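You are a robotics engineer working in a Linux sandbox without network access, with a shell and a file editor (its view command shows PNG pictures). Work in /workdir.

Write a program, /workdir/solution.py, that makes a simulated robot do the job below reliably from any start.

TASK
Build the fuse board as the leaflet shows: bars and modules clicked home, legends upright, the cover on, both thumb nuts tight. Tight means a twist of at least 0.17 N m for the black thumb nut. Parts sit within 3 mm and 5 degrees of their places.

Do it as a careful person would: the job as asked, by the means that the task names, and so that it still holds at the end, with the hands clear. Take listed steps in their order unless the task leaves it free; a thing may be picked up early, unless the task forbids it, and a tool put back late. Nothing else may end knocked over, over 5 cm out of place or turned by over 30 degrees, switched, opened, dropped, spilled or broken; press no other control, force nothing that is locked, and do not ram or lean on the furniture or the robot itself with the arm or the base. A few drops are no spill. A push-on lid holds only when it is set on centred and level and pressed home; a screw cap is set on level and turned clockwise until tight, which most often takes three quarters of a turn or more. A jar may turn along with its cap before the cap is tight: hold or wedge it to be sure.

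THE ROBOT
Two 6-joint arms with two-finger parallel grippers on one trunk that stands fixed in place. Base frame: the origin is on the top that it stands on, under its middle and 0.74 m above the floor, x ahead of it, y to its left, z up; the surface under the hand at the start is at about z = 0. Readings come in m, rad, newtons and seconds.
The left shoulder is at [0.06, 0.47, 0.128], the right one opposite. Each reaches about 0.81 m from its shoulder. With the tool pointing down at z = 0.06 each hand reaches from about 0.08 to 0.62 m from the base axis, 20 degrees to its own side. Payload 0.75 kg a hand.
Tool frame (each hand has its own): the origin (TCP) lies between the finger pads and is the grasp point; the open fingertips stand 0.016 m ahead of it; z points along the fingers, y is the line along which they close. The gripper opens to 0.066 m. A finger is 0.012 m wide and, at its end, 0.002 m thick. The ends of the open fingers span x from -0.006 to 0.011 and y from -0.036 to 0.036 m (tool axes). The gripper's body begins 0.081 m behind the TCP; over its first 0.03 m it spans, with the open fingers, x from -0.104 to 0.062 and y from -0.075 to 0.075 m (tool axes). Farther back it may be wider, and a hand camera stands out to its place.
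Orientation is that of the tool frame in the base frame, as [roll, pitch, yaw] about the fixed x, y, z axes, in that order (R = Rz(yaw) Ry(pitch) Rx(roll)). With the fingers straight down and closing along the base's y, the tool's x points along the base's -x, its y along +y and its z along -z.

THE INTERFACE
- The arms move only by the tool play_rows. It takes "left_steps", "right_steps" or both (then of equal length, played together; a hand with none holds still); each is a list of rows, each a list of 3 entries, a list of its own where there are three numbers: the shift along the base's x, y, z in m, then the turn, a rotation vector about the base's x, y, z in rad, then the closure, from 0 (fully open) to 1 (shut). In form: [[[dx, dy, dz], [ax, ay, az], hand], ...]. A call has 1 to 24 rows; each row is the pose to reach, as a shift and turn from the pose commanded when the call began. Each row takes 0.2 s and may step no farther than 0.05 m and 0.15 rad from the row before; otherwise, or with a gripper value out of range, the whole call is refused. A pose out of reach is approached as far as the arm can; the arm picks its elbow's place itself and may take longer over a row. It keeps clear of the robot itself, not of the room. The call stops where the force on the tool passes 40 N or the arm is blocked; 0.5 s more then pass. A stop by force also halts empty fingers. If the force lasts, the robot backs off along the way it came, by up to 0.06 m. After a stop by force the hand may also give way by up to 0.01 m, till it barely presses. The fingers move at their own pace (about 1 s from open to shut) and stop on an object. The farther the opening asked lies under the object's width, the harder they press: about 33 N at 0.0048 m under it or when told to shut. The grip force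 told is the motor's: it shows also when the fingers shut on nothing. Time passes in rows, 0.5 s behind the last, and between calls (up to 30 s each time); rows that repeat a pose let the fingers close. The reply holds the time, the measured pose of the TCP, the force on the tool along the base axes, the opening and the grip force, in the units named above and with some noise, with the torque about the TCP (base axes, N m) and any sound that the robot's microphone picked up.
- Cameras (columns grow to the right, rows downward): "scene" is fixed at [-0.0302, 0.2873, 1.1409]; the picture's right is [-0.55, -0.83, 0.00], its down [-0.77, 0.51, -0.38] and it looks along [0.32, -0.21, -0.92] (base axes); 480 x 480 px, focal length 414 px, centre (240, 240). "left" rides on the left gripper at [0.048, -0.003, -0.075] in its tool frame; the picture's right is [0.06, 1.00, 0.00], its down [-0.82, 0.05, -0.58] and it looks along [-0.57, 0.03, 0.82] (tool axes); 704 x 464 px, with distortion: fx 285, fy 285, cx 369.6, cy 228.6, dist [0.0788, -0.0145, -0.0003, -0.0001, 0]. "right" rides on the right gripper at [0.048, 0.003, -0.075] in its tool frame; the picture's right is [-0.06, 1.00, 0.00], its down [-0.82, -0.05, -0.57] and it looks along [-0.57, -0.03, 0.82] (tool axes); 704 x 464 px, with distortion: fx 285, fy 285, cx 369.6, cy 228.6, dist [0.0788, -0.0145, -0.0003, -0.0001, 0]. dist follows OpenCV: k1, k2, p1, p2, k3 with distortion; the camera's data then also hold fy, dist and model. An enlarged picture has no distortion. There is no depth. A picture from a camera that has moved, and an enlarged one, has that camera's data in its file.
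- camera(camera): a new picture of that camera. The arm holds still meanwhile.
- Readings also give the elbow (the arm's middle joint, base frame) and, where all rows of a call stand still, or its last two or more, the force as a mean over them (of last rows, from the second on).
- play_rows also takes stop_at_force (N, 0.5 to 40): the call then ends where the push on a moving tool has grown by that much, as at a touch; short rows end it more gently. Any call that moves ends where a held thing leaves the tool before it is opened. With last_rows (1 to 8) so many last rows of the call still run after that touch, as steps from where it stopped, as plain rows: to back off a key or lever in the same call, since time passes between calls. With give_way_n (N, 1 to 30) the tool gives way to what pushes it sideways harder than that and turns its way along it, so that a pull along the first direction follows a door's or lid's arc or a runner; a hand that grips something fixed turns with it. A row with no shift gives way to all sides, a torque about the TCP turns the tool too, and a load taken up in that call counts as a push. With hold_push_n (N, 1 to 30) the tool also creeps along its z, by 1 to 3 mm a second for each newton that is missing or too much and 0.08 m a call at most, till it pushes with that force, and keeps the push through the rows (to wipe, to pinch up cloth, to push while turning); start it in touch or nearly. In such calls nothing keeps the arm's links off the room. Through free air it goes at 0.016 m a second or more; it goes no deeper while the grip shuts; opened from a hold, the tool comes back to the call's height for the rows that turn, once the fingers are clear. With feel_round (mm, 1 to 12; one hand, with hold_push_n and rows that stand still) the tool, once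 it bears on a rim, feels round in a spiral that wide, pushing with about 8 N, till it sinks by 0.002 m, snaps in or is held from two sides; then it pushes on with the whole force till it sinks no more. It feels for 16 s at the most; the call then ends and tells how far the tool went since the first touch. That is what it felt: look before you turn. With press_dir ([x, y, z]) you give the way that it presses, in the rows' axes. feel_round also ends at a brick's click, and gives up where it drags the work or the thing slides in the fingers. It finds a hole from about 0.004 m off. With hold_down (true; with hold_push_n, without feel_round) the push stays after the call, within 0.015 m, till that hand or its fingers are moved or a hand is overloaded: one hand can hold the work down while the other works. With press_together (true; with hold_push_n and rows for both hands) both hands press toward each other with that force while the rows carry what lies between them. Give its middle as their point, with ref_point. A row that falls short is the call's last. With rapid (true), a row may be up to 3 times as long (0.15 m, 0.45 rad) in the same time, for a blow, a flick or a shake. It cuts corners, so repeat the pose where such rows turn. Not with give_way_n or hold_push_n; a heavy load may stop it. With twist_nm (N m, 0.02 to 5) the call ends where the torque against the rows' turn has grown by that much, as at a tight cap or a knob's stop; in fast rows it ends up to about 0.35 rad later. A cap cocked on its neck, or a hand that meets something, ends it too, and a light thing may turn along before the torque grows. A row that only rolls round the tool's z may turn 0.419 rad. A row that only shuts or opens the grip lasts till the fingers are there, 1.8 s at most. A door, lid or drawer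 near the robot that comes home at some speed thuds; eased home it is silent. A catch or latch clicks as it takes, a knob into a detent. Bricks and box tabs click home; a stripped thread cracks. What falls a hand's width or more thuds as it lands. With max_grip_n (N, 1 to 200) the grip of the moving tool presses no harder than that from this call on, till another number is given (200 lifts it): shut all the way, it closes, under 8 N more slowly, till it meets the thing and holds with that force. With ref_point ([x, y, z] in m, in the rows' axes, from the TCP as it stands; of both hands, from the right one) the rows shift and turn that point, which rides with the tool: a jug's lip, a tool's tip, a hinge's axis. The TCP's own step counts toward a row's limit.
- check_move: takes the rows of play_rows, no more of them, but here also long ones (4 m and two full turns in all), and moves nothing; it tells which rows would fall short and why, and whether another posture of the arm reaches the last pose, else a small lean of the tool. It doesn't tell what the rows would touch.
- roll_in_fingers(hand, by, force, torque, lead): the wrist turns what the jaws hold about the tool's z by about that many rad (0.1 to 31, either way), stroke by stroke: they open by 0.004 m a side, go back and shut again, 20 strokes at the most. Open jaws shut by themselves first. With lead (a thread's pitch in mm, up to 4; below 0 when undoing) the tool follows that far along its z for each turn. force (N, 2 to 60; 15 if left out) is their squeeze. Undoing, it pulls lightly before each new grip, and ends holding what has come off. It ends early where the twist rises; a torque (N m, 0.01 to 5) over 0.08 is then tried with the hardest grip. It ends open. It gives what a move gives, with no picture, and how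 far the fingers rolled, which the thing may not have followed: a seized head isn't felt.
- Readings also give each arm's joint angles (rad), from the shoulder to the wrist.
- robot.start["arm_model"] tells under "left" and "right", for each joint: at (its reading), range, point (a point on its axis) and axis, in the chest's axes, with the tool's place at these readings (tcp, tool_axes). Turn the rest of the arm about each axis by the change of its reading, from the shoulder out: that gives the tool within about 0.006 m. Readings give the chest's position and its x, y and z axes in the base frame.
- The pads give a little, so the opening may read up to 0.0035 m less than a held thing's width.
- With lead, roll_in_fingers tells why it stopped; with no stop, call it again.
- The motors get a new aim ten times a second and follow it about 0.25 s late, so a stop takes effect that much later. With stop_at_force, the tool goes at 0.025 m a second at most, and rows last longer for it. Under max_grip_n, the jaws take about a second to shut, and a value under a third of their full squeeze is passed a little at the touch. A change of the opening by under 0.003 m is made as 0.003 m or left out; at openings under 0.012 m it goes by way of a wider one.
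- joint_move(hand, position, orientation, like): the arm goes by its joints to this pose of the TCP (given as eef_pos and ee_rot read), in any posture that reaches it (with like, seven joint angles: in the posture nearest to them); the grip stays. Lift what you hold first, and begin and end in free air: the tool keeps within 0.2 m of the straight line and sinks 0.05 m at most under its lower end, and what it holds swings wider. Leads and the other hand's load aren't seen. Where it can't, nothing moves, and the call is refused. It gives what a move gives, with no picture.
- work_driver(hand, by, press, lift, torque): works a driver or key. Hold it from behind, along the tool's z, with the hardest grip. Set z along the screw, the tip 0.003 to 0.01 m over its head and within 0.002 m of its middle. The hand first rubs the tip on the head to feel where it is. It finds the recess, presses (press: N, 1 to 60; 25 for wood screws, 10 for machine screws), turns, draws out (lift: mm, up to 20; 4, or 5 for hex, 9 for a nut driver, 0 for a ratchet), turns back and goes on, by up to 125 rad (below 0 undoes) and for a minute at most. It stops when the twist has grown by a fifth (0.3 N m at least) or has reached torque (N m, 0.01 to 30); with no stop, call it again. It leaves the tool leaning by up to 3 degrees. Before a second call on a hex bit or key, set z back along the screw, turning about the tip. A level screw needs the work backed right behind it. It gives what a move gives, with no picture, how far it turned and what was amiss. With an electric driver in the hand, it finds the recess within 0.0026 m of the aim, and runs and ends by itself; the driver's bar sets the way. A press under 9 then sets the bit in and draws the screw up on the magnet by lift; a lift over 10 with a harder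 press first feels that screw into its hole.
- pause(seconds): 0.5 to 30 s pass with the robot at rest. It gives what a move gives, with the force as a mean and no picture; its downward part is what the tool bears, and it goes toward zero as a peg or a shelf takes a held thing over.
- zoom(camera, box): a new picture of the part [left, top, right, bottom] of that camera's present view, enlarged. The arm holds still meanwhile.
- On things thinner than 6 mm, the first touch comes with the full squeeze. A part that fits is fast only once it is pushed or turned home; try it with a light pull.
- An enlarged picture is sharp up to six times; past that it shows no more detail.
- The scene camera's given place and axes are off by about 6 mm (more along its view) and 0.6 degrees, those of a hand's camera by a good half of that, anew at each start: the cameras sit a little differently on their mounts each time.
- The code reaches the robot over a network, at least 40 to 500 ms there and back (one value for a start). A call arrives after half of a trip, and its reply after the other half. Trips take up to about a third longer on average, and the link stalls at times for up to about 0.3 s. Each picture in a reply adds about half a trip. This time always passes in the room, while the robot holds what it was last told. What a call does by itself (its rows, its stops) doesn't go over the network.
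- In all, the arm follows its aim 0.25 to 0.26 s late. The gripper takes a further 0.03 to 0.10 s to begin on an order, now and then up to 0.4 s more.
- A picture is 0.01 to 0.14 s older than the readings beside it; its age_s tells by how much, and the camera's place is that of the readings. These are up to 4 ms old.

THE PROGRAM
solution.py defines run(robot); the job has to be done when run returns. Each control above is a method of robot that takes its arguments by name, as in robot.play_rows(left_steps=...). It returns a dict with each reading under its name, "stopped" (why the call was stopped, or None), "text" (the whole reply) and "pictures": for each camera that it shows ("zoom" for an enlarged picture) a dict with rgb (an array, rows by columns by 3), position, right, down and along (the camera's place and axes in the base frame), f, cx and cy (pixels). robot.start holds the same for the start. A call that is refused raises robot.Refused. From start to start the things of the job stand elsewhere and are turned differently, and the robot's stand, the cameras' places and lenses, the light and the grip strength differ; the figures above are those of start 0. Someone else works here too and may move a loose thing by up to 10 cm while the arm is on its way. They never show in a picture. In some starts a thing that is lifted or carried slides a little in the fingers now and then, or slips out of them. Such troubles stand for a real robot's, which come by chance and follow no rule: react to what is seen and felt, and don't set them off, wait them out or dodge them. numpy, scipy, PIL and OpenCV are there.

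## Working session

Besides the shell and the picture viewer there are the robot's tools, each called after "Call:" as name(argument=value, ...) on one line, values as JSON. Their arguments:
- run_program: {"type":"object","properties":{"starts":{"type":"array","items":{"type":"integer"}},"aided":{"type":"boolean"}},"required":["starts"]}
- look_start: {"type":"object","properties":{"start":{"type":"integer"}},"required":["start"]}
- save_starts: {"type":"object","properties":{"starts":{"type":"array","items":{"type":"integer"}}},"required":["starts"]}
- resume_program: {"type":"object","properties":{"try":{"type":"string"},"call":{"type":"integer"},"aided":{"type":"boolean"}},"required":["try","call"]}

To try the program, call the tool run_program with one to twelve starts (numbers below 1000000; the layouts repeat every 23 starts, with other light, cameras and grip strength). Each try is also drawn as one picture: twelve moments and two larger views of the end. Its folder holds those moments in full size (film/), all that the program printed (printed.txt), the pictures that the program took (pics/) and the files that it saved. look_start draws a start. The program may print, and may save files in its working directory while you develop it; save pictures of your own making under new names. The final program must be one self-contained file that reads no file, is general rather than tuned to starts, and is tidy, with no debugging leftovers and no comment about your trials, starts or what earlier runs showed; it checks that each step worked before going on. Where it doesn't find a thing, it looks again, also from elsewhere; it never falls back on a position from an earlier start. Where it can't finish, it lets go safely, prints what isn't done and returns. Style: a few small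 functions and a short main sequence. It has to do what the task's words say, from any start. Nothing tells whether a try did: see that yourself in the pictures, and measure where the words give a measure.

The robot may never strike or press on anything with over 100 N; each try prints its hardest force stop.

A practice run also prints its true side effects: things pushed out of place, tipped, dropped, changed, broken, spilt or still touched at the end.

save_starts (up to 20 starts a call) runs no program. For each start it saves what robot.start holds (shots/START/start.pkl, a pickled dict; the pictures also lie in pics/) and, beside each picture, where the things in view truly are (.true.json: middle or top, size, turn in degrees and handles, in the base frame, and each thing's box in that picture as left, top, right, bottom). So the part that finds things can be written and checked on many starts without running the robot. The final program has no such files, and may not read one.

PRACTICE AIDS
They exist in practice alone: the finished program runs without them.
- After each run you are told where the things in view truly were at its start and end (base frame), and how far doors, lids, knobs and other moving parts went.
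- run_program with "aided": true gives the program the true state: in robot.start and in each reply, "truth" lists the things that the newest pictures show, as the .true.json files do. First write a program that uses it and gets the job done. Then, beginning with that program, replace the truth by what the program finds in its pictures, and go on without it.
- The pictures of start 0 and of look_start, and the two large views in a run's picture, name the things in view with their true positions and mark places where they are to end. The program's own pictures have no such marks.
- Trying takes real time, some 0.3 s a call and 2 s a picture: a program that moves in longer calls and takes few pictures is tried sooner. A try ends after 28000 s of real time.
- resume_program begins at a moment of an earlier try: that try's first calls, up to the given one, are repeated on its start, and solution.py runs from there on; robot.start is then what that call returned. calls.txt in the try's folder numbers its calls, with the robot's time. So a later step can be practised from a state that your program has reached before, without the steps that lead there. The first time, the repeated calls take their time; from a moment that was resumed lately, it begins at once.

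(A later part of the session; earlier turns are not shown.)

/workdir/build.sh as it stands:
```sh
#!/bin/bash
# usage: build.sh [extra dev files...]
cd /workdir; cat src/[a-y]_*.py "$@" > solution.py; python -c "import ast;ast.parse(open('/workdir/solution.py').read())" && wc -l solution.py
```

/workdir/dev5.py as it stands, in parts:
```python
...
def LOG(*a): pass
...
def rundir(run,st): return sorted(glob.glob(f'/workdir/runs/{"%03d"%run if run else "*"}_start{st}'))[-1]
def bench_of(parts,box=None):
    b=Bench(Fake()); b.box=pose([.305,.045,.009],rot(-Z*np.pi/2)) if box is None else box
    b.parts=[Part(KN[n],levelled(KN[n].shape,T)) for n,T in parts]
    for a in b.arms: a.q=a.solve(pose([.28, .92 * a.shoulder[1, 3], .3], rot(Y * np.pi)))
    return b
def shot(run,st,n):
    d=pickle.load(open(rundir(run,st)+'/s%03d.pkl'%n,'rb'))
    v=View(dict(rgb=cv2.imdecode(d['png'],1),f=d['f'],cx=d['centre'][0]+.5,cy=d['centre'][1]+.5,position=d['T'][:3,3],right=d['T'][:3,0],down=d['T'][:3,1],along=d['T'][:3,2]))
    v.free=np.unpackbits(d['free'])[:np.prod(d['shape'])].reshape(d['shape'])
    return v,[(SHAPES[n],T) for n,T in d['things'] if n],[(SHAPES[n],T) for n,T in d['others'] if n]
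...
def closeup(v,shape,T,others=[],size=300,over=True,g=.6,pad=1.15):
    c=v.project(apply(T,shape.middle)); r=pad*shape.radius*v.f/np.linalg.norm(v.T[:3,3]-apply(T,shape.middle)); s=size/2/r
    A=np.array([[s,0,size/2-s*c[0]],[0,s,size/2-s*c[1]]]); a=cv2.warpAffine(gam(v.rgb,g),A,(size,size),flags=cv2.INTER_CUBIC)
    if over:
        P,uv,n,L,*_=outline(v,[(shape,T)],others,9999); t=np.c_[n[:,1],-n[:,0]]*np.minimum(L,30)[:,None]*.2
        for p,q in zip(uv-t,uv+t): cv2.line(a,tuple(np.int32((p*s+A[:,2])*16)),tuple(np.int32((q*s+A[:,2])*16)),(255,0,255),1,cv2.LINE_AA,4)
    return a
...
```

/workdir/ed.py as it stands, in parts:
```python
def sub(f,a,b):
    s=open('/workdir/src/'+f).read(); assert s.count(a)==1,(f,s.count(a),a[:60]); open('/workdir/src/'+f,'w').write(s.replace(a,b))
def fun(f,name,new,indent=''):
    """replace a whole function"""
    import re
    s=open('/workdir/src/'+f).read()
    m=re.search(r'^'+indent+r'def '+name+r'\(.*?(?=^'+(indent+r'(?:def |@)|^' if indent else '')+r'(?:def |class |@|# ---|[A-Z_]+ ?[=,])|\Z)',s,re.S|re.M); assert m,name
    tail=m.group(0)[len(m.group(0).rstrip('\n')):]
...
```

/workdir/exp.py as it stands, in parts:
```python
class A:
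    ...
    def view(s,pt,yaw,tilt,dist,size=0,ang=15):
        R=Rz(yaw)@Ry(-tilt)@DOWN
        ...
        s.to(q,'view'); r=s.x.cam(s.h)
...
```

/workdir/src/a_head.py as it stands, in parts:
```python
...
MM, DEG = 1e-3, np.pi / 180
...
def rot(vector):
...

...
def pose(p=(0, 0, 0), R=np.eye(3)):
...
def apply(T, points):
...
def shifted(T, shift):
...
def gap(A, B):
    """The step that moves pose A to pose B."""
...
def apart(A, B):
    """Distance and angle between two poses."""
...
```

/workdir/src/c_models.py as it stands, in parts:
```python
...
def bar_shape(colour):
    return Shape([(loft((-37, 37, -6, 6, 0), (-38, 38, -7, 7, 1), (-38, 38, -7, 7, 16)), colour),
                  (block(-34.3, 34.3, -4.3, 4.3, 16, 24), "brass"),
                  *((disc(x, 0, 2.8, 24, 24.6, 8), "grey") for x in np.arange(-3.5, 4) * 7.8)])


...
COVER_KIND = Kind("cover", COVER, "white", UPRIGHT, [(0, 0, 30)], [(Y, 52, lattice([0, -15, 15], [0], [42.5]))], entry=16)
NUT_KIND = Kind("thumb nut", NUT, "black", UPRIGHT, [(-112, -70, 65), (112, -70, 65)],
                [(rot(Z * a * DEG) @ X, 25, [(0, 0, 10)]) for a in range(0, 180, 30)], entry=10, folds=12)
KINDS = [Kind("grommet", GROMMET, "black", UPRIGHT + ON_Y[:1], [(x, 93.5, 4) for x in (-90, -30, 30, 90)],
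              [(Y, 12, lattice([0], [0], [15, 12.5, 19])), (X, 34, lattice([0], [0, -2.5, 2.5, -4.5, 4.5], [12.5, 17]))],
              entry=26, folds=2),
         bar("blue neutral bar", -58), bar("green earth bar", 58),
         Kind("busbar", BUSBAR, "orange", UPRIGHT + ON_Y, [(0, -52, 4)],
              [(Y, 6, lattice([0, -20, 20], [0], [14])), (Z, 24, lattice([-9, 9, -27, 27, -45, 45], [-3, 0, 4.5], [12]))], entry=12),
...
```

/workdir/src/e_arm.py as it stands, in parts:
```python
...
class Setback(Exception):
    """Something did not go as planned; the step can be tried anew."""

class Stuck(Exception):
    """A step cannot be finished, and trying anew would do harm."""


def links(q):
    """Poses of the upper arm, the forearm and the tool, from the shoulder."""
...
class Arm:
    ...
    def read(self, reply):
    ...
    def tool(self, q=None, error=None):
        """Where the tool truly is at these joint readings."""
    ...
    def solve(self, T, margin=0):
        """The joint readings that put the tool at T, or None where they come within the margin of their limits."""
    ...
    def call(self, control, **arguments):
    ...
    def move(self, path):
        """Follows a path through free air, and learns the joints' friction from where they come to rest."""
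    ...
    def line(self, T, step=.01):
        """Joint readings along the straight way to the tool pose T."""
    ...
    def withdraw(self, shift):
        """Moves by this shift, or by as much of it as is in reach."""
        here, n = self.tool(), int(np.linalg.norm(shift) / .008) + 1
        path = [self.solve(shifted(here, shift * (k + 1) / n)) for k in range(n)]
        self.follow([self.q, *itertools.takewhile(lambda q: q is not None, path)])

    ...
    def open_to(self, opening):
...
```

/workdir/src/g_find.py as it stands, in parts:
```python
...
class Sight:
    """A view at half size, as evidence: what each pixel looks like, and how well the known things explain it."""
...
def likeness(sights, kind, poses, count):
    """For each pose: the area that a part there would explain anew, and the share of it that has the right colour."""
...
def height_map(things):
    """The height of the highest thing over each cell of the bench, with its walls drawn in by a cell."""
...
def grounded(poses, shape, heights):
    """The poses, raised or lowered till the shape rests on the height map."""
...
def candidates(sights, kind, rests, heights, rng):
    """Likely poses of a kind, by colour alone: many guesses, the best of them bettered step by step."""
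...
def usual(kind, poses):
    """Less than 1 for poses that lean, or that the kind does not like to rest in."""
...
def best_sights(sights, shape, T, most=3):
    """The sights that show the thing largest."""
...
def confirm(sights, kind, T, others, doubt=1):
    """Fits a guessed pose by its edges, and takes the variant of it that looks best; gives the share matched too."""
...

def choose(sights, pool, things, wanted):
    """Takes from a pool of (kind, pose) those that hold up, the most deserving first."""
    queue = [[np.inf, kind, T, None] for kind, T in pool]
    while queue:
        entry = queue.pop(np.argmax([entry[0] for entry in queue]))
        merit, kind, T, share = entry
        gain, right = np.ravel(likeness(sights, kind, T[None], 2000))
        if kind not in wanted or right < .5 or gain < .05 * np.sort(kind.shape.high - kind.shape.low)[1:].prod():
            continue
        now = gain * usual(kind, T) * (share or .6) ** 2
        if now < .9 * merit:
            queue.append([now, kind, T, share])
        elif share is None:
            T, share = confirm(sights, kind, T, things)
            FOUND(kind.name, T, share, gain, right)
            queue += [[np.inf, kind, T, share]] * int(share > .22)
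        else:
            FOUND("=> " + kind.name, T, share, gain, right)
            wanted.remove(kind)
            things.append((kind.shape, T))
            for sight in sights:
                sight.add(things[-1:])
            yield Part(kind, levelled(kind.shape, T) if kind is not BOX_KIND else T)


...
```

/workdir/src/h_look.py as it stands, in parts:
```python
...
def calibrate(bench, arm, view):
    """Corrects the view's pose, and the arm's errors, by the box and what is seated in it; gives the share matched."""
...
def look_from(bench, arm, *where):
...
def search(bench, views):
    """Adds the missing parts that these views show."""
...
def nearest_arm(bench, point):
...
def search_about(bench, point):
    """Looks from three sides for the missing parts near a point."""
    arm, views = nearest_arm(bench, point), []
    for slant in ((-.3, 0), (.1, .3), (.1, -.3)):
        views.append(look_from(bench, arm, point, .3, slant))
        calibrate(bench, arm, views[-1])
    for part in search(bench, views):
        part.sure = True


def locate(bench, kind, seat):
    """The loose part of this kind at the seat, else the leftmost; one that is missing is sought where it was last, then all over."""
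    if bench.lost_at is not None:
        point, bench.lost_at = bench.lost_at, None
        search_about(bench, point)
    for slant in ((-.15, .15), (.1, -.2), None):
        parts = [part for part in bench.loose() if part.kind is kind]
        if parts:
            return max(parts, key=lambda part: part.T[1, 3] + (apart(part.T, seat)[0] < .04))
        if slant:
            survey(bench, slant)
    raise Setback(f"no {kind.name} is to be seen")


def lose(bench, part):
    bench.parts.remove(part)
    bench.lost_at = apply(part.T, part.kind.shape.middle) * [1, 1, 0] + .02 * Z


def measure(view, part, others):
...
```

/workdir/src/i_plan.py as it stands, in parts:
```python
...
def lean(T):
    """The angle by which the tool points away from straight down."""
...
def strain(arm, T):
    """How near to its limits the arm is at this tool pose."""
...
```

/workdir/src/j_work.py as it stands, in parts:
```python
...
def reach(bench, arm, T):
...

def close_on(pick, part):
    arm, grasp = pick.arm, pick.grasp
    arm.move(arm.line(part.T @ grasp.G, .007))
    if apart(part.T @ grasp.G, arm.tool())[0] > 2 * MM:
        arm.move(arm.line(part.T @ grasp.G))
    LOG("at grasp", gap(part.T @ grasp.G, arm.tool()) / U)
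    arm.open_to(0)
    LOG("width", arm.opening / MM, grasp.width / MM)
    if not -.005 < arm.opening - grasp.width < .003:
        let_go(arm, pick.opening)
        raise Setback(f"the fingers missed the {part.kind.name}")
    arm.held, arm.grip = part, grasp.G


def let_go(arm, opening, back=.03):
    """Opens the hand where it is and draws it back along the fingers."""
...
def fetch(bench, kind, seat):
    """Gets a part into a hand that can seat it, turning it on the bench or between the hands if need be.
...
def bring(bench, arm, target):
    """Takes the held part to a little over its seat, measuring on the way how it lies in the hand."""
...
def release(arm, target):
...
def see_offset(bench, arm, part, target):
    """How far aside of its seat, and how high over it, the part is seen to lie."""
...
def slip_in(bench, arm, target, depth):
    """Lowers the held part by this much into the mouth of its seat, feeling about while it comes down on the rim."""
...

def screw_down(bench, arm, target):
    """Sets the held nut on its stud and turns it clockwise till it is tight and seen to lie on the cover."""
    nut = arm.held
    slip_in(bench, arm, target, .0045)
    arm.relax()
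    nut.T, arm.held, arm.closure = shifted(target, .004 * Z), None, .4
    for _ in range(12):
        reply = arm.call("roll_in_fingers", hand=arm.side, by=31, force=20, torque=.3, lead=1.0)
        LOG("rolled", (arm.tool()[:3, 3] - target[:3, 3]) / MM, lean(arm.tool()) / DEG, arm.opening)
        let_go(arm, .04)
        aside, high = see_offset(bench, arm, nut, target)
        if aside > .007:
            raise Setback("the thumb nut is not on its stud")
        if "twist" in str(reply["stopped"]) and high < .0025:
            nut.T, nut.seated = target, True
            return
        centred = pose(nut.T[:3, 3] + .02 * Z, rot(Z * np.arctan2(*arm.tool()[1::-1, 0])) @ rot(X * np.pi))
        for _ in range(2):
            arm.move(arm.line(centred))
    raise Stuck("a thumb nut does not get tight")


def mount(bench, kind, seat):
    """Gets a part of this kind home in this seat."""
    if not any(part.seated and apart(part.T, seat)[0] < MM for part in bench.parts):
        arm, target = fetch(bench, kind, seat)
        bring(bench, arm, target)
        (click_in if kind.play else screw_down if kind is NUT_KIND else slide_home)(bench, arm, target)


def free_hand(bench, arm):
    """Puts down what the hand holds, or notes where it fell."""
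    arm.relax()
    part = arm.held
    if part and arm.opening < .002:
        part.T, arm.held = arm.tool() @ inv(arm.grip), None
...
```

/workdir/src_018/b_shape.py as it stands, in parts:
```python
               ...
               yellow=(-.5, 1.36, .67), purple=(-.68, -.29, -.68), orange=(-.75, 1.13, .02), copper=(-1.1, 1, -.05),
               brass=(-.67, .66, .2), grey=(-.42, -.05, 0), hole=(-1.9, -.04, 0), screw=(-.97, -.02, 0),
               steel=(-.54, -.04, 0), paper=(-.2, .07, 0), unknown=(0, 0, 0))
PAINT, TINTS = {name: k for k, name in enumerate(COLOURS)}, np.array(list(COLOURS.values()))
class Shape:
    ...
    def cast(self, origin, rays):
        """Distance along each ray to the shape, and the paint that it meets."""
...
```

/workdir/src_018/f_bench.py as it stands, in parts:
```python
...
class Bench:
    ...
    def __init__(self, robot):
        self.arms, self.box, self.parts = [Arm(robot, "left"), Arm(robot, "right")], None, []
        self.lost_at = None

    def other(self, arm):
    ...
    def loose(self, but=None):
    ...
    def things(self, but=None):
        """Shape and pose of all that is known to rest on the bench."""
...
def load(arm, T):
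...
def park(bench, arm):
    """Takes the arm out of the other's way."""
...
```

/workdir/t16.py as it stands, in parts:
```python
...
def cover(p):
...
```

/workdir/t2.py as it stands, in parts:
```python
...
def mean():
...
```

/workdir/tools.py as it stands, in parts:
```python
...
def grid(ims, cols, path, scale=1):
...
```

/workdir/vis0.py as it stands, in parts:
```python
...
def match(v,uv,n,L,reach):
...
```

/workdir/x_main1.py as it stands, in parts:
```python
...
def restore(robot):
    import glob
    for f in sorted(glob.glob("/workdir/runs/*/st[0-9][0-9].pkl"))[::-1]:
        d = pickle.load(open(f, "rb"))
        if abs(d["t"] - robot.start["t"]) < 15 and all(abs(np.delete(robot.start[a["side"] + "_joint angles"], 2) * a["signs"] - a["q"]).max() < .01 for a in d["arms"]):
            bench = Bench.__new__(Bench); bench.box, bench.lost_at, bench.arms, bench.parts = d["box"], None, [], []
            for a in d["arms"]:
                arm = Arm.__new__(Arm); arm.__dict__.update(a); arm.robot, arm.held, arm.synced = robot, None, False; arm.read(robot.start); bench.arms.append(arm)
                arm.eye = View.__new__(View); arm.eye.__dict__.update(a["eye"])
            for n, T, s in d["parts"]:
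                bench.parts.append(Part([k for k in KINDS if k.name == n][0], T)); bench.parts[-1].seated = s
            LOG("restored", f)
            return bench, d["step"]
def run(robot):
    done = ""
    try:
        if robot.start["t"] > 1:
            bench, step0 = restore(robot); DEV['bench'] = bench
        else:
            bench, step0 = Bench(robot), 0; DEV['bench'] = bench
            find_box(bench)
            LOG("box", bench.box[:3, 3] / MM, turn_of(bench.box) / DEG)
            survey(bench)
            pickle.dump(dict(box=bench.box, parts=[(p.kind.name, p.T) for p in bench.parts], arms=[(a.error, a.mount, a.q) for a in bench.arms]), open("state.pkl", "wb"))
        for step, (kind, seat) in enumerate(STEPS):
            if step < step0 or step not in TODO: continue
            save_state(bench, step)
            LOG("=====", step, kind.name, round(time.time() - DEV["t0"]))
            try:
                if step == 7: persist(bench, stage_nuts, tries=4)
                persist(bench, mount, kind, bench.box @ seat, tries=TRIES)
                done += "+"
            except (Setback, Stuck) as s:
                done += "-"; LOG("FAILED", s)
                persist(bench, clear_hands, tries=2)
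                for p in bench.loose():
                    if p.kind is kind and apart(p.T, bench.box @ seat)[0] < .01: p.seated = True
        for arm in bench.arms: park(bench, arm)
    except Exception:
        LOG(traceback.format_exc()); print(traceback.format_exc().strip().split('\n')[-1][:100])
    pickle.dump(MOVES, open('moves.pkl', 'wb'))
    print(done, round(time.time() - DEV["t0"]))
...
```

```bash
cd /workdir; python - <<'E'
from ed import *
sub('e_arm.py','''class Stuck(Exception):
    """A step cannot be finished, and trying anew would do harm."""


''','')
sub('e_arm.py','self.solve(shifted(here, shift * (k + 1) / n))','self.solve(shifted(here, shift * (k + 1) / n), -.05)')
sub('k_main.py','(Setback, Stuck)','Setback')
s=open('x_main1.py').read(); open('x_main1.py','w').write(s.replace('(Setback, Stuck)','Setback'))
fun('j_work.py','screw_down','''
def set_on_stud(bench, arm, target):
    slip_in(bench, arm, target, .0045)
    release(arm, shifted(target, .005 * Z))


def tighten(bench, nut, seat):
    """Turns a nut on its stud clockwise till it is tight and seen to lie on the cover."""
    arm, tight = nearest_arm(bench, seat[:3, 3]), False
    grips = [pose(.02 * Z, rot(Z * yaw * DEG) @ rot(X * np.pi)) for yaw in range(0, 360, 30)]
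    grip = min(grips, key=lambda grip: strain(arm, shifted(grip, seat[:3, 3])))
    for _ in range(8):
        reach(bench, arm, shifted(grip, nut.T[:3, 3] + .03 * Z))
        arm.open_to(.04)
        aside, high = see_offset(bench, arm, nut, seat)
        if aside > .007:
            raise Setback("the thumb nut is not on its stud")
        if tight and high < .0025:
            nut.T, nut.seated = seat, True
            return
        approach(arm, shifted(grip, nut.T[:3, 3]))
        arm.closure = .4
        tight = "twist" in str(arm.call("roll_in_fingers", hand=arm.side, by=31, force=20, torque=.3, lead=1.0)["stopped"])
        LOG("rolled", (arm.tool()[:3, 3] - seat[:3, 3]) / MM, lean(arm.tool()) / DEG, arm.opening)
        let_go(arm, .04)
    raise Setback("the thumb nut does not get tight")
''')
fun('j_work.py','mount','''
def mount(bench, kind, seat):
    """Gets a part of this kind home in this seat."""
    def parts_there():
        return [part for part in bench.parts if part.kind is kind and (abs(part.T - seat)[:3, 3] < [.005, .005, .009]).all()]

    if not any(part.seated or kind is NUT_KIND for part in parts_there()):
        arm, target = fetch(bench, kind, seat)
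        bring(bench, arm, target)
        (click_in if kind.play else set_on_stud if kind is NUT_KIND else slide_home)(bench, arm, target)
    if kind is NUT_KIND:
        tighten(bench, parts_there()[0], seat)
''')
sub('j_work.py','''def close_on(pick, part):
    arm, grasp = pick.arm, pick.grasp
    arm.move(arm.line(part.T @ grasp.G, .007))
    if apart(part.T @ grasp.G, arm.tool())[0] > 2 * MM:
        arm.move(arm.line(part.T @ grasp.G))
    LOG("at grasp", gap(part.T @ grasp.G, arm.tool()) / U)
''','''def approach(arm, T):
    arm.move(arm.line(T, .007))
    if apart(T, arm.tool())[0] > 2 * MM:
        arm.move(arm.line(T))
    LOG("at grasp", gap(T, arm.tool()) / U)


def close_on(pick, part):
    arm, grasp = pick.arm, pick.grasp
    approach(arm, part.T @ grasp.G)
''')
E
cat > t47.py <<'E'
# detector on stored surveys
from dev5 import *
import dev5
def survey_views(run,st):
    out=[]
    for f in sorted(glob.glob(rundir(run,st)+'/s0[0-2]?.pkl')):
        if pickle.load(open(f,'rb'))['tag']=='search': out.append(shot(run,st,int(f[-7:-4])))
        if len(out)==12: break
    return [o[0] for o in out],out[0][1][0][1]
for a in sys.argv[1:]:
    run,st=map(int,a.split(':')); t0=time.time()
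    views,box=survey_views(run,st); b=bench_of([],box)
    found=search(b,views)
    missing=[k.name for k in KINDS for _ in range(len(k.seats)-sum(p.kind is k for p in b.parts))]
    old=[(n,T) for n,T in pickle.load(open(rundir(run,st)+'/state.pkl','rb'))['parts']]
    new=[(p.kind.name,(p.T[:3,3]*1000).round(),p.T[2,:3].round(1)) for p in found if not any(n==p.kind.name and np.linalg.norm(apply(T,p.kind.shape.middle)-apply(p.T,p.kind.shape.middle))<.008 for n,T in old)]
    print(a,len(views),'missing',missing,'new',new,'%.0fs'%(time.time()-t0),flush=True)
E
(OMP_NUM_THREADS=1 python t47.py 12:6 13:10 15:15 15:21 15:14 12:3 12:17 13:8 & OMP_NUM_THREADS=1 python t47.py 18:20 18:7 18:0 18:2 15:11 15:12 15:16 15:18; wait)
```

```text
12:6 12 missing ['green earth bar'] new [] 20s
18:20 12 missing ['blue neutral bar'] new [] 21s
13:10 12 missing ['blue neutral bar'] new [] 20s
18:7 12 missing ['grommet'] new [] 23s
15:15 12 missing ['green earth bar'] new [] 26s
18:0 12 missing ['green earth bar'] new [] 23s
18:2 12 missing [] new [] 20s
15:21 12 missing ['green earth bar'] new [] 21s
15:11 12 missing [] new [] 18s
15:14 12 missing ['grey blank'] new [] 23s
15:12 12 missing [] new [] 22s
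12:3 12 missing [] new [] 24s
15:16 12 missing [] new [] 24s
12:17 12 missing [] new [] 25s
15:18 12 missing [] new [] 22s
13:8 12 missing [] new [('grommet', array([329., 587.,   2.]), array([0.3, 0.9, 0.5]))] 19s
```

```bash
cd /workdir; cat > t48.py <<'E'
from dev5 import *
exec(open('t47.py').read().split('for a in')[0].split('import dev5')[1])
out=[]
for a,name,p in (('12:6','green earth bar',[.48,-.021,.009]),('13:10','blue neutral bar',[.48,.105,.009]),('18:0','green earth bar',[.48,-.021,.009]),('18:20','blue neutral bar',[.48,.105,.009])):
    run,st=map(int,a.split(':')); views,box=survey_views(run,st); k=KN[name]
    b=bench_of(pickle.load(open(rundir(run,st)+'/state.pkl','rb'))['parts'],box)
    sights=[Sight(v,b.things()) for v in views]; T=pose(p,rot(-Z*np.pi/2))
    T,share=confirm(sights,k,T,b.things(),2)
    print(a,T[:3,3]/MM,share,likeness(sights,k,T[None],2000),'need',.05*np.sort(k.shape.high-k.shape.low)[1:].prod())
    c=candidates(sights,k,k.rests,height_map(b.things()),np.random.default_rng(0))
    print([( (P[:3,3]/MM).round(),P[2,:3].round(1),np.ravel(likeness(sights,k,P[None],2000))*[1e6,1]) for P in c[:3]])
    for s in best_sights(sights,k.shape,T,5):
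        print('   ',np.ravel(likeness([s],k,T[None],2000))*[1e6,1],end='')
        out.append(closeup(s.view,k.shape,T,size=300,over=False,g=.8,pad=1.3))
    print()
    while len(out)%5: out.append(out[-1]*0)
grid(out,5,'/workdir/v/a.png',1)
E
OMP_NUM_THREADS=1 python t48.py
```

```text
12:6 [476.6  -24.26   6.88] 0.35089691909692117 (array([0.]), array([0.48])) need 9.348e-05
[(array([476., -24.,   9.]), array([0., 0., 1.]), array([256.09,   0.46])), (array([467., -23.,  16.]), array([0., 1., 0.]), array([156.45,   0.37])), (array([476., -10.,   9.]), array([0., 0., 1.]), array([88.79,  0.36]))]
    [222.77   0.53]    [224.22   0.51]    [322.16   0.53]    [217.76   0.57]    [409.99   0.48]
13:10 [476.15  99.57   6.91] 0.36851064891614727 (array([0.]), array([0.49])) need 9.348e-05
[(array([473., 100.,   9.]), array([0., 0., 1.]), array([237.4 ,   0.47])), (array([474.,  87.,   9.]), array([0., 0., 1.]), array([76.42,  0.38])), (array([462.,  98.,  16.]), array([0., 1., 0.]), array([86.27,  0.37]))]
    [215.06   0.51]    [329.52   0.6 ]    [275.74   0.57]    [318.34   0.58]    [47.45  0.44]
18:0 [474.41 -17.37   4.99] 0.28351241282442063 (array([0.]), array([0.41])) need 9.348e-05
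[(array([474., -22.,   9.]), array([0., 0., 1.]), array([187.68,   0.43])), (array([466., -21.,  16.]), array([0., 1., 0.]), array([100.14,   0.32])), (array([474.,  -9.,   9.]), array([0., 0., 1.]), array([56.74,  0.33]))]
    [161.95   0.41]    [122.11   0.39]    [284.01   0.5 ]    [121.75   0.43]    [268.66   0.4 ]
18:20 [485.25 104.34   8.44] 0.4056097301536342 (array([0.]), array([0.45])) need 9.348e-05
[(array([485., 104.,  10.]), array([0., 0., 1.]), array([132.77,   0.45]))]
    [314.04   0.59]    [424.43   0.6 ]    [295.57   0.6 ]    [115.93   0.57]    [142.04   0.82]
```

View /workdir/v/a.png

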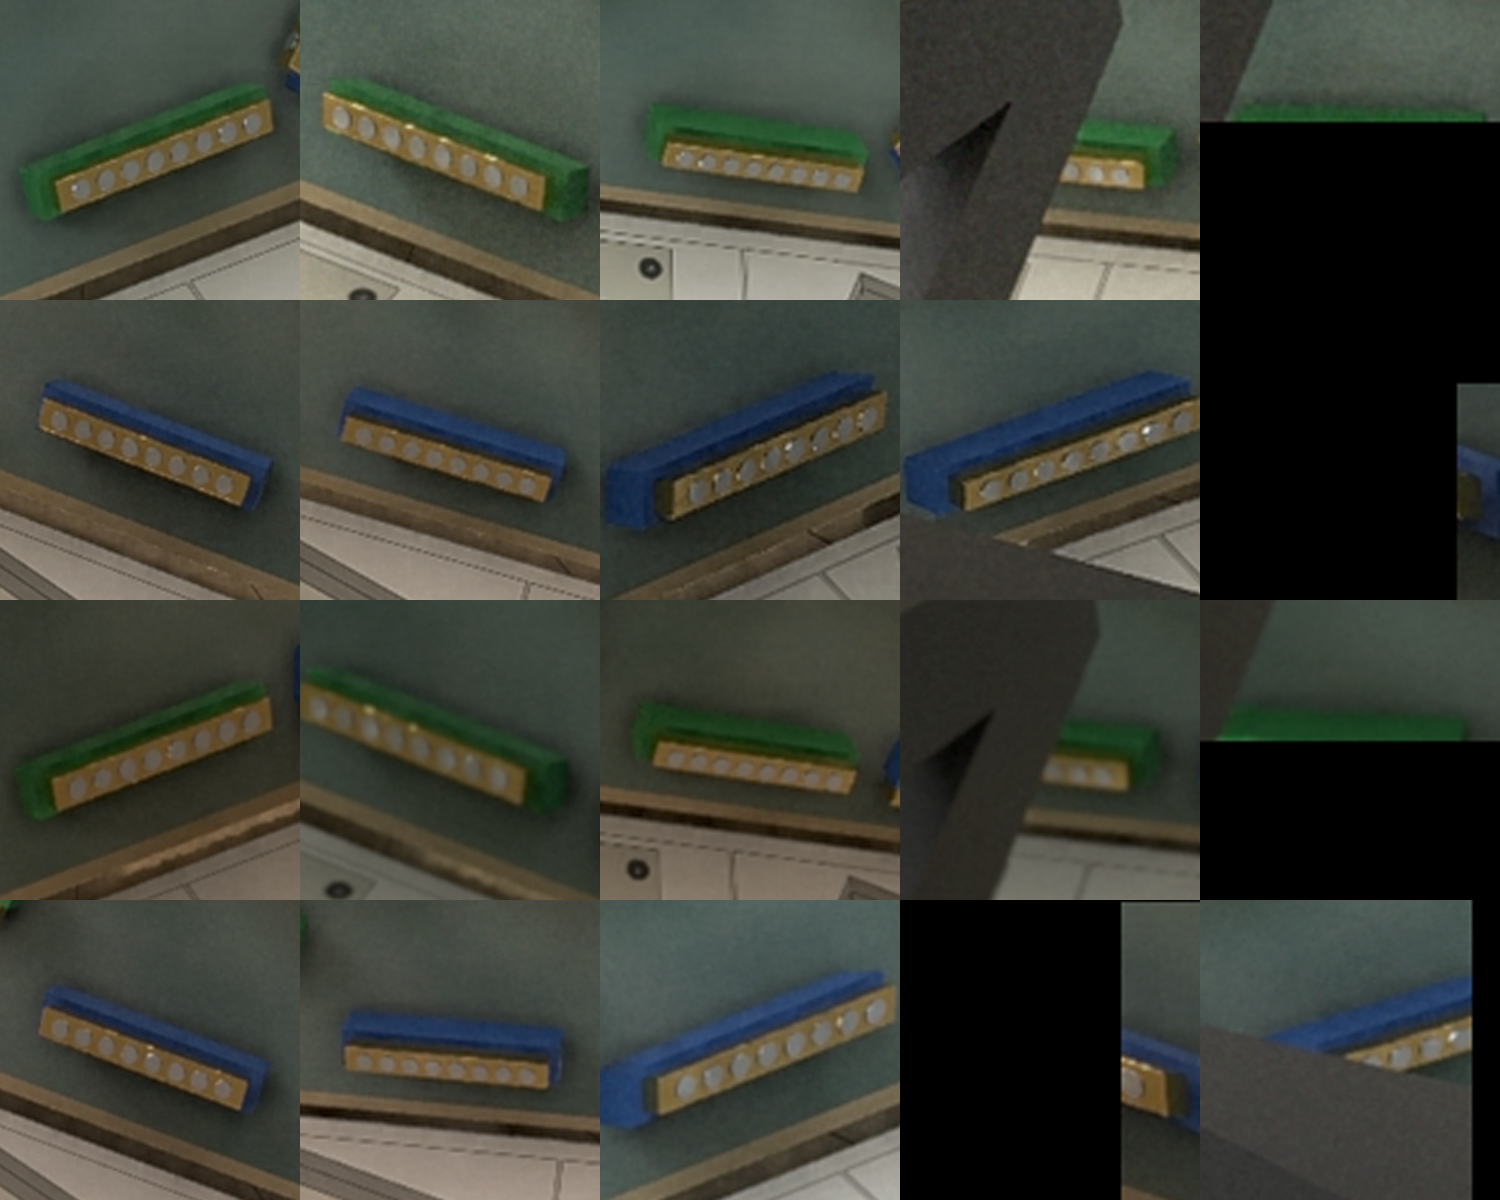

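```bash
cd /workdir; cat > t49.py <<'E'
from dev5 import *
exec(open('t47.py').read().split('for a in')[0].split('import dev5')[1])
keep={}
_w=Sight.white
def white(s,t): w=_w(s,t); s.tints=t-w; return w
Sight.white=white
for a,name,p in (('12:6','green earth bar',[.476,-.024,.009]),('13:10','blue neutral bar',[.473,.1,.009]),('18:0','green earth bar',[.474,-.022,.009]),('18:20','blue neutral bar',[.485,.104,.009])):
    run,st=map(int,a.split(':')); views,box=survey_views(run,st); k=KN[name]
    b=bench_of(pickle.load(open(rundir(run,st)+'/state.pkl','rb'))['parts'],box)
    sights=[Sight(v,b.things()) for v in views]; T0=pose(p,rot(-Z*np.pi/2))
    for s in best_sights(sights,k.shape,T0,3):
        T,share=confirm([s],k,T0,b.things(),1)
        far,paint,_=cast(s.view.T[:3,3],s.rays,[(k.shape,T)])
        print(a,'%.2f'%share,end=' ')
        for c in ('brass','grey',name.split()[0]):
            m=s.free&(paint==PAINT[c]); print(c,m.sum(),np.median(s.tints[m],0),'%.2f'%s.match[m,PAINT[c]].mean(),end=' | ')
        print()
E
OMP_NUM_THREADS=1 python t49.py
```

```text
12:6 0.45 brass 232 [-0.86  0.6   0.2 ] 0.76 | grey 82 [-0.6   0.14  0.02] 0.24 | green 253 [-1.31 -0.17  0.77] 0.71 | 
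12:6 0.46 brass 239 [-0.82  0.55  0.21] 0.74 | grey 83 [-0.56  0.16  0.03] 0.19 | green 264 [-1.26 -0.16  0.7 ] 0.65 | 
12:6 0.54 brass 164 [-0.67  0.54  0.21] 0.60 | grey 45 [-0.37  0.18  0.03] 0.13 | green 208 [-1.14 -0.22  0.88] 0.81 | 
13:10 0.45 brass 250 [-0.84  0.49  0.13] 0.70 | grey 84 [-0.56  0.16  0.03] 0.20 | blue 251 [-1.13 -0.94 -0.08] 0.81 | 
13:10 0.50 brass 198 [-0.74  0.48  0.14] 0.69 | grey 60 [-0.48  0.2   0.04] 0.10 | blue 221 [-1.02 -1.09 -0.06] 0.87 | 
13:10 0.50 brass 217 [-0.86  0.41  0.13] 0.57 | grey 65 [-0.57  0.16  0.03] 0.27 | blue 271 [-1.22 -1.05 -0.06] 0.87 | 
18:0 0.40 brass 245 [-1.25  0.59  0.21] 0.73 | grey 89 [-1.01  0.16  0.03] 0.28 | green 258 [-1.88 -0.15  0.8 ] 0.58 | 
18:0 0.42 brass 247 [-0.7   0.59  0.21] 0.74 | grey 85 [-0.44  0.2   0.04] 0.09 | green 264 [-1.22 -0.17  0.68] 0.56 | 
18:0 0.50 brass 168 [-0.74  0.5   0.2 ] 0.53 | grey 44 [-0.41  0.11  0.02] 0.30 | green 210 [-1.42 -0.22  0.9 ] 0.73 | 
18:20 0.46 brass 245 [-0.78  0.47  0.12] 0.66 | grey 80 [-0.5   0.12  0.03] 0.24 | blue 249 [-1.12 -0.92 -0.09] 0.83 | 
18:20 0.55 brass 179 [-0.75  0.46  0.13] 0.65 | grey 51 [-0.47  0.19  0.04] 0.10 | blue 225 [-1.13 -1.09 -0.06] 0.87 | 
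18:20 0.48 brass 232 [-0.91  0.42  0.11] 0.59 | grey 82 [-0.66  0.15  0.03] 0.24 | blue 267 [-1.25 -0.94 -0.06] 0.89 | 
```

```bash
cd /workdir; python - <<'E'
from ed import *
sub('c_models.py' if False else 'b_shape.py' if 'brass=' in open('src/b_shape.py').read() else 'a_head.py' if 'brass=' in open('src/a_head.py').read() else 'c_models.py','brass=(-.67, .66, .2), grey','brass=(-.72, .58, .18), tin=(-.5, .13, .03), grey')
sub('c_models.py','24.6, 8), "grey")','24.6, 8), "tin")')
sub('g_find.py','right < .5 or','right < .43 or')
E
for r in 012 013 015 018; do ls -d runs/${r}_* | sed 's/runs.0*//; s/_start/:/' ; done | tr '\n' ' '
(OMP_NUM_THREADS=1 python t47.py 12:6 13:10 15:15 15:21 15:14 12:3 12:17 13:8 15:19 15:22 & OMP_NUM_THREADS=1 python t47.py 18:20 18:7 18:0 18:2 15:11 15:12 15:16 15:18 13:7; wait)
```

```text
12:17 12:3 12:6 13:10 13:7 13:8 15:11 15:12 15:14 15:15 15:16 15:18 15:19 15:21 15:22 18:0 18:2 18:20 18:7 12:6 12 missing [] new [('green earth bar', array([476., -24.,   7.]), array([-0.,  0.,  1.]))] 19s
18:20 12 missing [] new [('blue neutral bar', array([485., 104.,   8.]), array([-0., -0.,  1.]))] 21s
13:10 12 missing [] new [('blue neutral bar', array([475.,  99.,   7.]), array([-0.,  0.,  1.]))] 18s
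18:7 12 missing ['grommet'] new [] 23s
15:15 12 missing [] new [('green earth bar', array([474., -23.,   9.]), array([-0.,  0.,  1.]))] 22s
18:0 12 missing [] new [('green earth bar', array([473., -22.,  11.]), array([-0., -0.,  1.]))] 20s
15:21 12 missing ['green earth bar'] new [('busbar', array([ 462., -313.,    4.]), array([-0., -0.,  1.]))] 22s
18:2 12 missing ['grommet'] new [] 22s
15:11 12 missing [] new [] 19s
15:14 12 missing ['grey blank'] new [] 24s
15:12 12 missing [] new [] 23s
12:3 12 missing ['white trip switch'] new [('grey blank', array([ 343., -184.,   37.]), array([-1.,  0., -0.]))] 27s
15:16 12 missing [] new [] 22s
12:17 12 missing [] new [] 24s
13:8 12 missing [] new [] 18s
15:18 12 missing [] new [] 23s
13:7 12 missing ['grommet'] new [] 22s
15:19 12 missing [] new [] 24s
15:22 12 missing [] new [] 18s
```

```bash
cd /workdir; cat > t50.py <<'E'
from dev5 import *
import dev5
exec(open('t47.py').read().split('for a in')[0].split('import dev5')[1])
pat=sys.argv[2].split(',')
def F(name,T,share,gain,right):
    if any(p in name for p in pat): print('  %-22s'%name,(apply(T,KN[name.strip('=> ')].shape.middle)/MM).round(),T[2,:3].round(1),'share %.2f gain %.0f right %.2f'%(share,gain*1e6,right))
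dev5.FOUND=F
run,st=map(int,sys.argv[1].split(':')); print(sys.argv[1:])
views,box=survey_views(run,st); b=bench_of([],box); search(b,views)
print('old',[(n,(apply(T,KN[n].shape.middle)/MM).round(),T[2,:3].round(1)) for n,T in pickle.load(open(rundir(run,st)+'/state.pkl','rb'))['parts'] if any(p in n for p in pat)])
E
(OMP_NUM_THREADS=1 python t50.py 12:3 white,grey > v/o1; OMP_NUM_THREADS=1 python t50.py 15:21 earth,busbar >> v/o1;  OMP_NUM_THREADS=1 python t50.py 15:14 grey >> v/o1) & (OMP_NUM_THREADS=1 python t50.py 18:2 grommet >v/o2; OMP_NUM_THREADS=1 python t50.py 18:7 grommet >> v/o2); wait; cat v/o1 v/o2
```

```text
['12:3', 'white,grey']
  white trip switch      [ 350. -147.   28.] [1. 0. 0.] share 0.45 gain 2437 right 0.82
  grey blank             [ 352. -143.   21.] [ 1.  -0.1  0.1] share 0.14 gain 2210 right 0.80
  grey blank             [ 347. -147.   21.] [1. 0. 0.] share 0.14 gain 2147 right 0.80
  grey blank             [ 350. -143.   16.] [1.  0.1 0. ] share 0.14 gain 2060 right 0.78
  grey blank             [ 355. -152.   22.] [ 1.  -0.  -0.1] share 0.13 gain 1948 right 0.78
  white trip switch      [ 344. -150.   28.] [-1. -0.  0.] share 0.14 gain 1912 right 0.75
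  grey blank             [ 348. -151.   37.] [-1.  0. -0.] share 0.49 gain 1879 right 0.79
  white trip switch      [ 353. -151.   27.] [ 1.  -0.1  0.1] share 0.16 gain 1784 right 0.73
  white trip switch      [ 347. -155.   31.] [-1.  -0.  -0.1] share 0.14 gain 1774 right 0.74
  grey blank             [ 337. -139.   19.] [ 1. -0.  0.] share 0.20 gain 1770 right 0.76
  grey blank             [ 355. -158.   22.] [1.  0.1 0.1] share 0.13 gain 1706 right 0.75
  white trip switch      [ 338. -147.   29.] [-1.  -0.1 -0. ] share 0.13 gain 1702 right 0.73
  white trip switch      [ 356. -152.   27.] [-1.  -0.   0.1] share 0.15 gain 1535 right 0.72
  white trip switch      [ 346. -173.   29.] [ 1.   0.1 -0. ] share 0.28 gain 1513 right 0.72
  => grey blank          [ 348. -151.   37.] [-1.  0. -0.] share 0.49 gain 2110 right 0.73
old [('white trip switch', array([ 350., -147.,   27.]), array([1., 0., 0.])), ('grey blank', array([351., 390.,  76.]), array([0., 0., 1.]))]
['15:21', 'earth,busbar']
  busbar                 [ 473. -314.   17.] [0.  0.1 1. ] share 0.32 gain 1290 right 0.70
  busbar                 [ 470. -317.   19.] [-0.   1.   0.2] share 0.12 gain 1161 right 0.61
  busbar                 [ 470. -351.   16.] [0. 0. 1.] share 0.15 gain 1125 right 0.69
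  busbar                 [ 453. -313.   16.] [-0. -0.  1.] share 0.32 gain 1125 right 0.64
  busbar                 [ 472. -282.   19.] [-0.   1.   0.2] share 0.11 gain 680 right 0.54
  => busbar              [ 453. -313.   16.] [-0. -0.  1.] share 0.32 gain 2001 right 0.87
old [('busbar', array([ 472., -314.,   16.]), array([0., 0., 1.]))]
['15:14', 'grey']
  grey blank             [ 154. -264.   13.] [-1.   0.   0.2] share 0.21 gain 2158 right 0.88
  grey blank             [ 151. -261.   10.] [ 1.  0. -0.] share 0.09 gain 1648 right 0.79
  grey blank             [ 154. -264.   22.] [-0.9 -0.3  0.1] share 0.17 gain 1910 right 0.85
  grey blank             [ 152. -266.   12.] [ 1. -0.  0.] share 0.14 gain 1562 right 0.78
  grey blank             [ 150. -261.   15.] [-1.   0.1  0.1] share 0.09 gain 1382 right 0.75
  grey blank             [ 149. -262.   24.] [ 1.   0.3 -0. ] share 0.05 gain 1344 right 0.76
  grey blank             [ 369. -317.   42.] [-0.  0.  1.] share 0.47 gain 642 right 0.60
  grey blank             [ 154. -264.   13.] [ 1.  -0.   0.2] share 0.21 gain 2203 right 0.87
  grey blank             [ 154. -260.    8.] [ 1.  0. -0.] share 0.06 gain 1598 right 0.80
  grey blank             [ 154. -265.   13.] [ 1.  -0.   0.1] share 0.19 gain 1581 right 0.78
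  grey blank             [ 152. -265.   17.] [-1.   0.  -0.1] share 0.06 gain 1407 right 0.75
  grey blank             [ 150. -261.   17.] [-1.  0.  0.] share 0.08 gain 1402 right 0.75
  grey blank             [ 160. -262.   23.] [ 1. -0.  0.] share 0.05 gain 1221 right 0.71
  grey blank             [ 150. -267.   25.] [-0.9  0.3 -0.2] share 0.05 gain 1371 right 0.73
  grey blank             [ 151. -272.   20.] [-0.9 -0.1  0.4] share 0.04 gain 1367 right 0.76
  grey blank             [ 166. -275.   16.] [-1.  -0.1  0.1] share 0.08 gain 1135 right 0.69
  grey blank             [ 161. -278.   18.] [ 1.  0. -0.] share 0.09 gain 1015 right 0.67
  grey blank             [ 160. -263.   24.] [ 0.9 -0.3 -0.1] share 0.11 gain 1132 right 0.72
  grey blank             [ 154. -264.   13.] [-1.   0.   0.2] share 0.21 gain 2172 right 0.88
  grey blank             [ 153. -265.   13.] [ 1.  -0.   0.1] share 0.19 gain 1576 right 0.78
  grey blank             [ 150. -261.   14.] [1. 0. 0.] share 0.05 gain 1535 right 0.78
  grey blank             [ 155. -264.   18.] [1.  0.  0.2] share 0.22 gain 1798 right 0.85
  grey blank             [ 153. -265.   19.] [ 0.9  0.3 -0.2] share 0.13 gain 1593 right 0.79
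  grey blank             [ 150. -261.   15.] [-1.   0.   0.1] share 0.07 gain 1330 right 0.76
  grey blank             [ 159. -266.   19.] [ 1.  0. -0.] share 0.05 gain 1249 right 0.72
  grey blank             [ 155. -266.   20.] [-0.9 -0.1  0.3] share 0.11 gain 1510 right 0.77
  grey blank             [ 150. -269.   24.] [-0.9  0.4 -0.1] share 0.05 gain 1328 right 0.73
  grey blank             [ 167. -274.   18.] [-1.   0.1  0.1] share 0.08 gain 1058 right 0.68
  grey blank             [ 162. -246.   74.] [-0.3  0.1  1. ] share 0.11 gain 275 right 0.63
old []
['18:2', 'grommet']
  grommet                [421. 408.  24.] [ 0.  -0.2  1. ] share 0.53 gain 246 right 0.87
  grommet                [488. 432.  26.] [0. 0. 1.] share 0.66 gain 205 right 0.83
  => grommet             [488. 432.  26.] [0. 0. 1.] share 0.66 gain 174 right 0.77
  grommet                [436. 277.  20.] [-0.  -0.1  1. ] share 0.38 gain 184 right 0.67
  grommet                [417. 406.  22.] [-0.1  0.   1. ] share 0.27 gain 153 right 0.76
  => grommet             [421. 408.  24.] [ 0.  -0.2  1. ] share 0.53 gain 205 right 0.77
  grommet                [433. 277.  28.] [-0.4 -0.   0.9] share 0.21 gain 152 right 0.66
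  grommet                [437. 278.  24.] [-0.  -0.1  1. ] share 0.18 gain 114 right 0.61
  grommet                [433. 277.  24.] [0.1 0.1 1. ] share 0.26 gain 90 right 0.57
  => grommet             [436. 277.  20.] [-0.  -0.1  1. ] share 0.38 gain 173 right 0.64
  grommet                [478. 255.  25.] [-0. -0.  1.] share 0.53 gain 65 right 0.55
  grommet                [478. 255.  25.] [ 0. -0.  1.] share 0.53 gain 66 right 0.55
  grommet                [479. 253.  21.] [-0. -0.  1.] share 0.48 gain 70 right 0.55
  grommet                [481. 253.  22.] [ 0.  -0.2  1. ] share 0.32 gain 80 right 0.60
  grommet                [478. 254.  24.] [-0.1 -0.   1. ] share 0.40 gain 57 right 0.53
  grommet                [479. 253.  19.] [ 0.1 -0.4  0.9] share 0.27 gain 57 right 0.57
  grommet                [478. 255.  25.] [-0. -0.  1.] share 0.53 gain 68 right 0.56
  grommet                [479. 252.  24.] [-0.  0.  1.] share 0.47 gain 62 right 0.54
  grommet                [476. 254.  24.] [ 0.5 -0.3  0.8] share 0.26 gain 69 right 0.54
  grommet                [478. 252.  26.] [ 0.1 -0.3  0.9] share 0.24 gain 56 right 0.55
  grommet                [478. 255.  23.] [ 1.  -0.1  0. ] share 0.22 gain 69 right 0.53
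  grommet                [484. 254.  17.] [-0.2  0.9  0.5] share 0.26 gain 45 right 0.51
  grommet                [477. 250.  26.] [-1.  -0.1 -0.1] share 0.21 gain 48 right 0.50
old [('grommet', array([488., 432.,  26.]), array([-0., -0.,  1.])), ('grommet', array([421., 408.,  24.]), array([ 0. , -0.2,  1. ])), ('grommet', array([437., 277.,  20.]), array([0. , 0.1, 1. ])), ('grommet', array([480., 254.,  25.]), array([-0. , -0.2,  1. ]))]
['18:7', 'grommet']
  grommet                [426. 349.  23.] [-0.   0.1  1. ] share 0.41 gain 227 right 0.81
  grommet                [482. 307.  23.] [-0. -0.  1.] share 0.48 gain 180 right 0.76
  grommet                [504. 396.  23.] [-0.1  0.   1. ] share 0.48 gain 135 right 0.73
  grommet                [426. 348.  23.] [ 0.1 -0.1  1. ] share 0.40 gain 127 right 0.69
  grommet                [426. 349.  23.] [-0.   0.1  1. ] share 0.41 gain 125 right 0.69
  grommet                [481. 307.  27.] [-0.4  0.3  0.9] share 0.29 gain 147 right 0.71
  grommet                [418. 252.  22.] [-0.1  0.   1. ] share 0.23 gain 116 right 0.65
  grommet                [426. 349.  23.] [-0.1 -0.5  0.8] share 0.25 gain 129 right 0.68
  grommet                [ 452. -164.   22.] [-0.1 -0.3  1. ] share 0.18 gain 96 right 0.61
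  grommet                [482. 307.  22.] [-0. -0.  1.] share 0.49 gain 79 right 0.63
  => grommet             [504. 396.  23.] [-0.1  0.   1. ] share 0.48 gain 126 right 0.71
  grommet                [ 451. -160.   26.] [-0.2 -0.2  0.9] share 0.21 gain 81 right 0.58
  => grommet             [426. 349.  23.] [-0.   0.1  1. ] share 0.41 gain 161 right 0.73
  grommet                [ 451. -161.   24.] [-0.1  0.4  0.9] share 0.20 gain 77 right 0.58
  => grommet             [482. 307.  22.] [-0. -0.  1.] share 0.49 gain 94 right 0.64
  grommet                [480. 205.  27.] [-1.   0.   0.2] share 0.20 gain 47 right 0.51
old [('grommet', array([428., 347.,  21.]), array([-0., -0.,  1.])), ('grommet', array([504., 397.,  22.]), array([0., 0., 1.])), ('grommet', array([482., 307.,  22.]), array([0., 0., 1.]))]
```

```bash
cd /workdir; python - <<'E'
from ed import *
sub('g_find.py','def choose(sights, pool, things, wanted):','def choose(sights, pool, things, heights, wanted):')
sub('g_find.py','choose(sights, pool, things, wanted)\n','choose(sights, pool, things, heights, wanted)\n')
sub('g_find.py','''        now = gain * usual(kind, T) * (share or .6) ** 2
''','''        afloat = T[2, 3] - grounded(np.array([T]), kind.shape, heights)[0, 2, 3]
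        now = gain * usual(kind, T) * (share or .6) ** 2 / (1 + (afloat / .01) ** 2)
''')
sub('g_find.py','int(share > .22)','int(share * right > .16 or share > .25)')
sub('f_bench.py','        self.lost_at = None\n','        self.lost_at, self.rng = None, np.random.default_rng(0)\n')
fun('h_look.py','survey','''
def survey(bench):
    """Looks over the whole bench for the missing parts, from other sides each time."""
    views, slant = [], bench.rng.uniform([-.25, -.2], [.1, .2]) * bool(bench.parts)
    for arm in bench.arms[::-1]:
        park(bench, bench.other(arm))
        for x, y in ((.47, .1), (.32, .12), (.17, .14), (.17, .33), (.32, .38), (.47, .38)):
            views.append(look_from(bench, arm, np.array([x, y * np.sign(arm.shoulder[1, 3]), .02]), .36, slant, (-15, 0, 15)))
            calibrate(bench, arm, views[-1])
    search(bench, views)
''')
sub('h_look.py','''    for slant in ((-.3, 0), (.1, .3), (.1, -.3)):
        views''','''    for slant in [(-.3, 0), (.1, .3), (.1, -.3)] + bench.rng.uniform(-.1, .1, (3, 2)):
        views''')
fun('h_look.py','locate','''
def locate(bench, kind, seat):
    """The loose part of this kind at the seat, else the leftmost.

    One that is missing is sought where it was last, then all over, and then with all loose parts told apart anew.
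    """
    if bench.lost_at is not None:
        point, bench.lost_at = bench.lost_at, None
        search_about(bench, point)
    for attempt in range(4):
        parts = [part for part in bench.loose() if part.kind is kind]
        if parts:
            return max(parts, key=lambda part: part.T[1, 3] + (apart(part.T, seat)[0] < .04))
        if attempt == 2:
            bench.parts = [part for part in bench.parts if part.seated or part.kind is COVER_KIND]
        if attempt < 3:
            survey(bench)
    raise Setback(f"no {kind.name} is to be seen")
''')
s=open('x_main1.py').read(); open('x_main1.py','w').write(s.replace('bench.box, bench.lost_at,','bench.rng = np.random.default_rng(1); bench.box, bench.lost_at,'))
E
(OMP_NUM_THREADS=1 python t47.py 12:6 13:10 15:15 15:21 15:14 12:3 12:17 13:8 15:19 15:22 & OMP_NUM_THREADS=1 python t47.py 18:20 18:7 18:0 18:2 15:11 15:12 15:16 15:18 13:7; wait); OMP_NUM_THREADS=1 python mock.py 3
```

```text
12:6 12 missing [] new [('green earth bar', array([476., -24.,   7.]), array([-0.,  0.,  1.]))] 18s
18:20 12 missing [] new [('blue neutral bar', array([485., 104.,   8.]), array([-0., -0.,  1.]))] 19s
13:10 12 missing [] new [('blue neutral bar', array([475.,  99.,   7.]), array([-0.,  0.,  1.]))] 17s
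18:7 12 missing ['grommet'] new [] 21s
15:15 12 missing [] new [('green earth bar', array([474., -23.,   9.]), array([-0.,  0.,  1.]))] 21s
18:0 12 missing [] new [('green earth bar', array([473., -22.,  11.]), array([-0., -0.,  1.]))] 19s
15:21 12 missing ['green earth bar'] new [('busbar', array([ 462., -313.,    4.]), array([-0., -0.,  1.]))] 21s
18:2 12 missing ['grommet'] new [] 21s
15:11 12 missing [] new [] 16s
15:14 12 missing [] new [('grey blank', array([ 122., -273.,    8.]), array([-1. ,  0. ,  0.2]))] 18s
15:12 12 missing [] new [] 21s
12:3 12 missing [] new [] 23s
15:16 12 missing [] new [] 20s
12:17 12 missing [] new [] 21s
15:18 12 missing [] new [] 22s
13:8 12 missing [] new [] 20s
13:7 12 missing ['grommet'] new [] 19s
15:19 12 missing [] new [] 22s
15:22 12 missing [] new [] 16s
    shove green earth bar right [ 6.95 39.39  0.  ] 17.188733853924703
3 sim 699 s, 401 calls, cpu 41
```

```bash
cd /workdir; ./build.sh x_dev.py x_main1.py; df -h /workdir | tail -1; du -sh runs
```

```text
1906 solution.py
/dev/vda        252G  3.4G   78G   5% /
1.8G	runs
```

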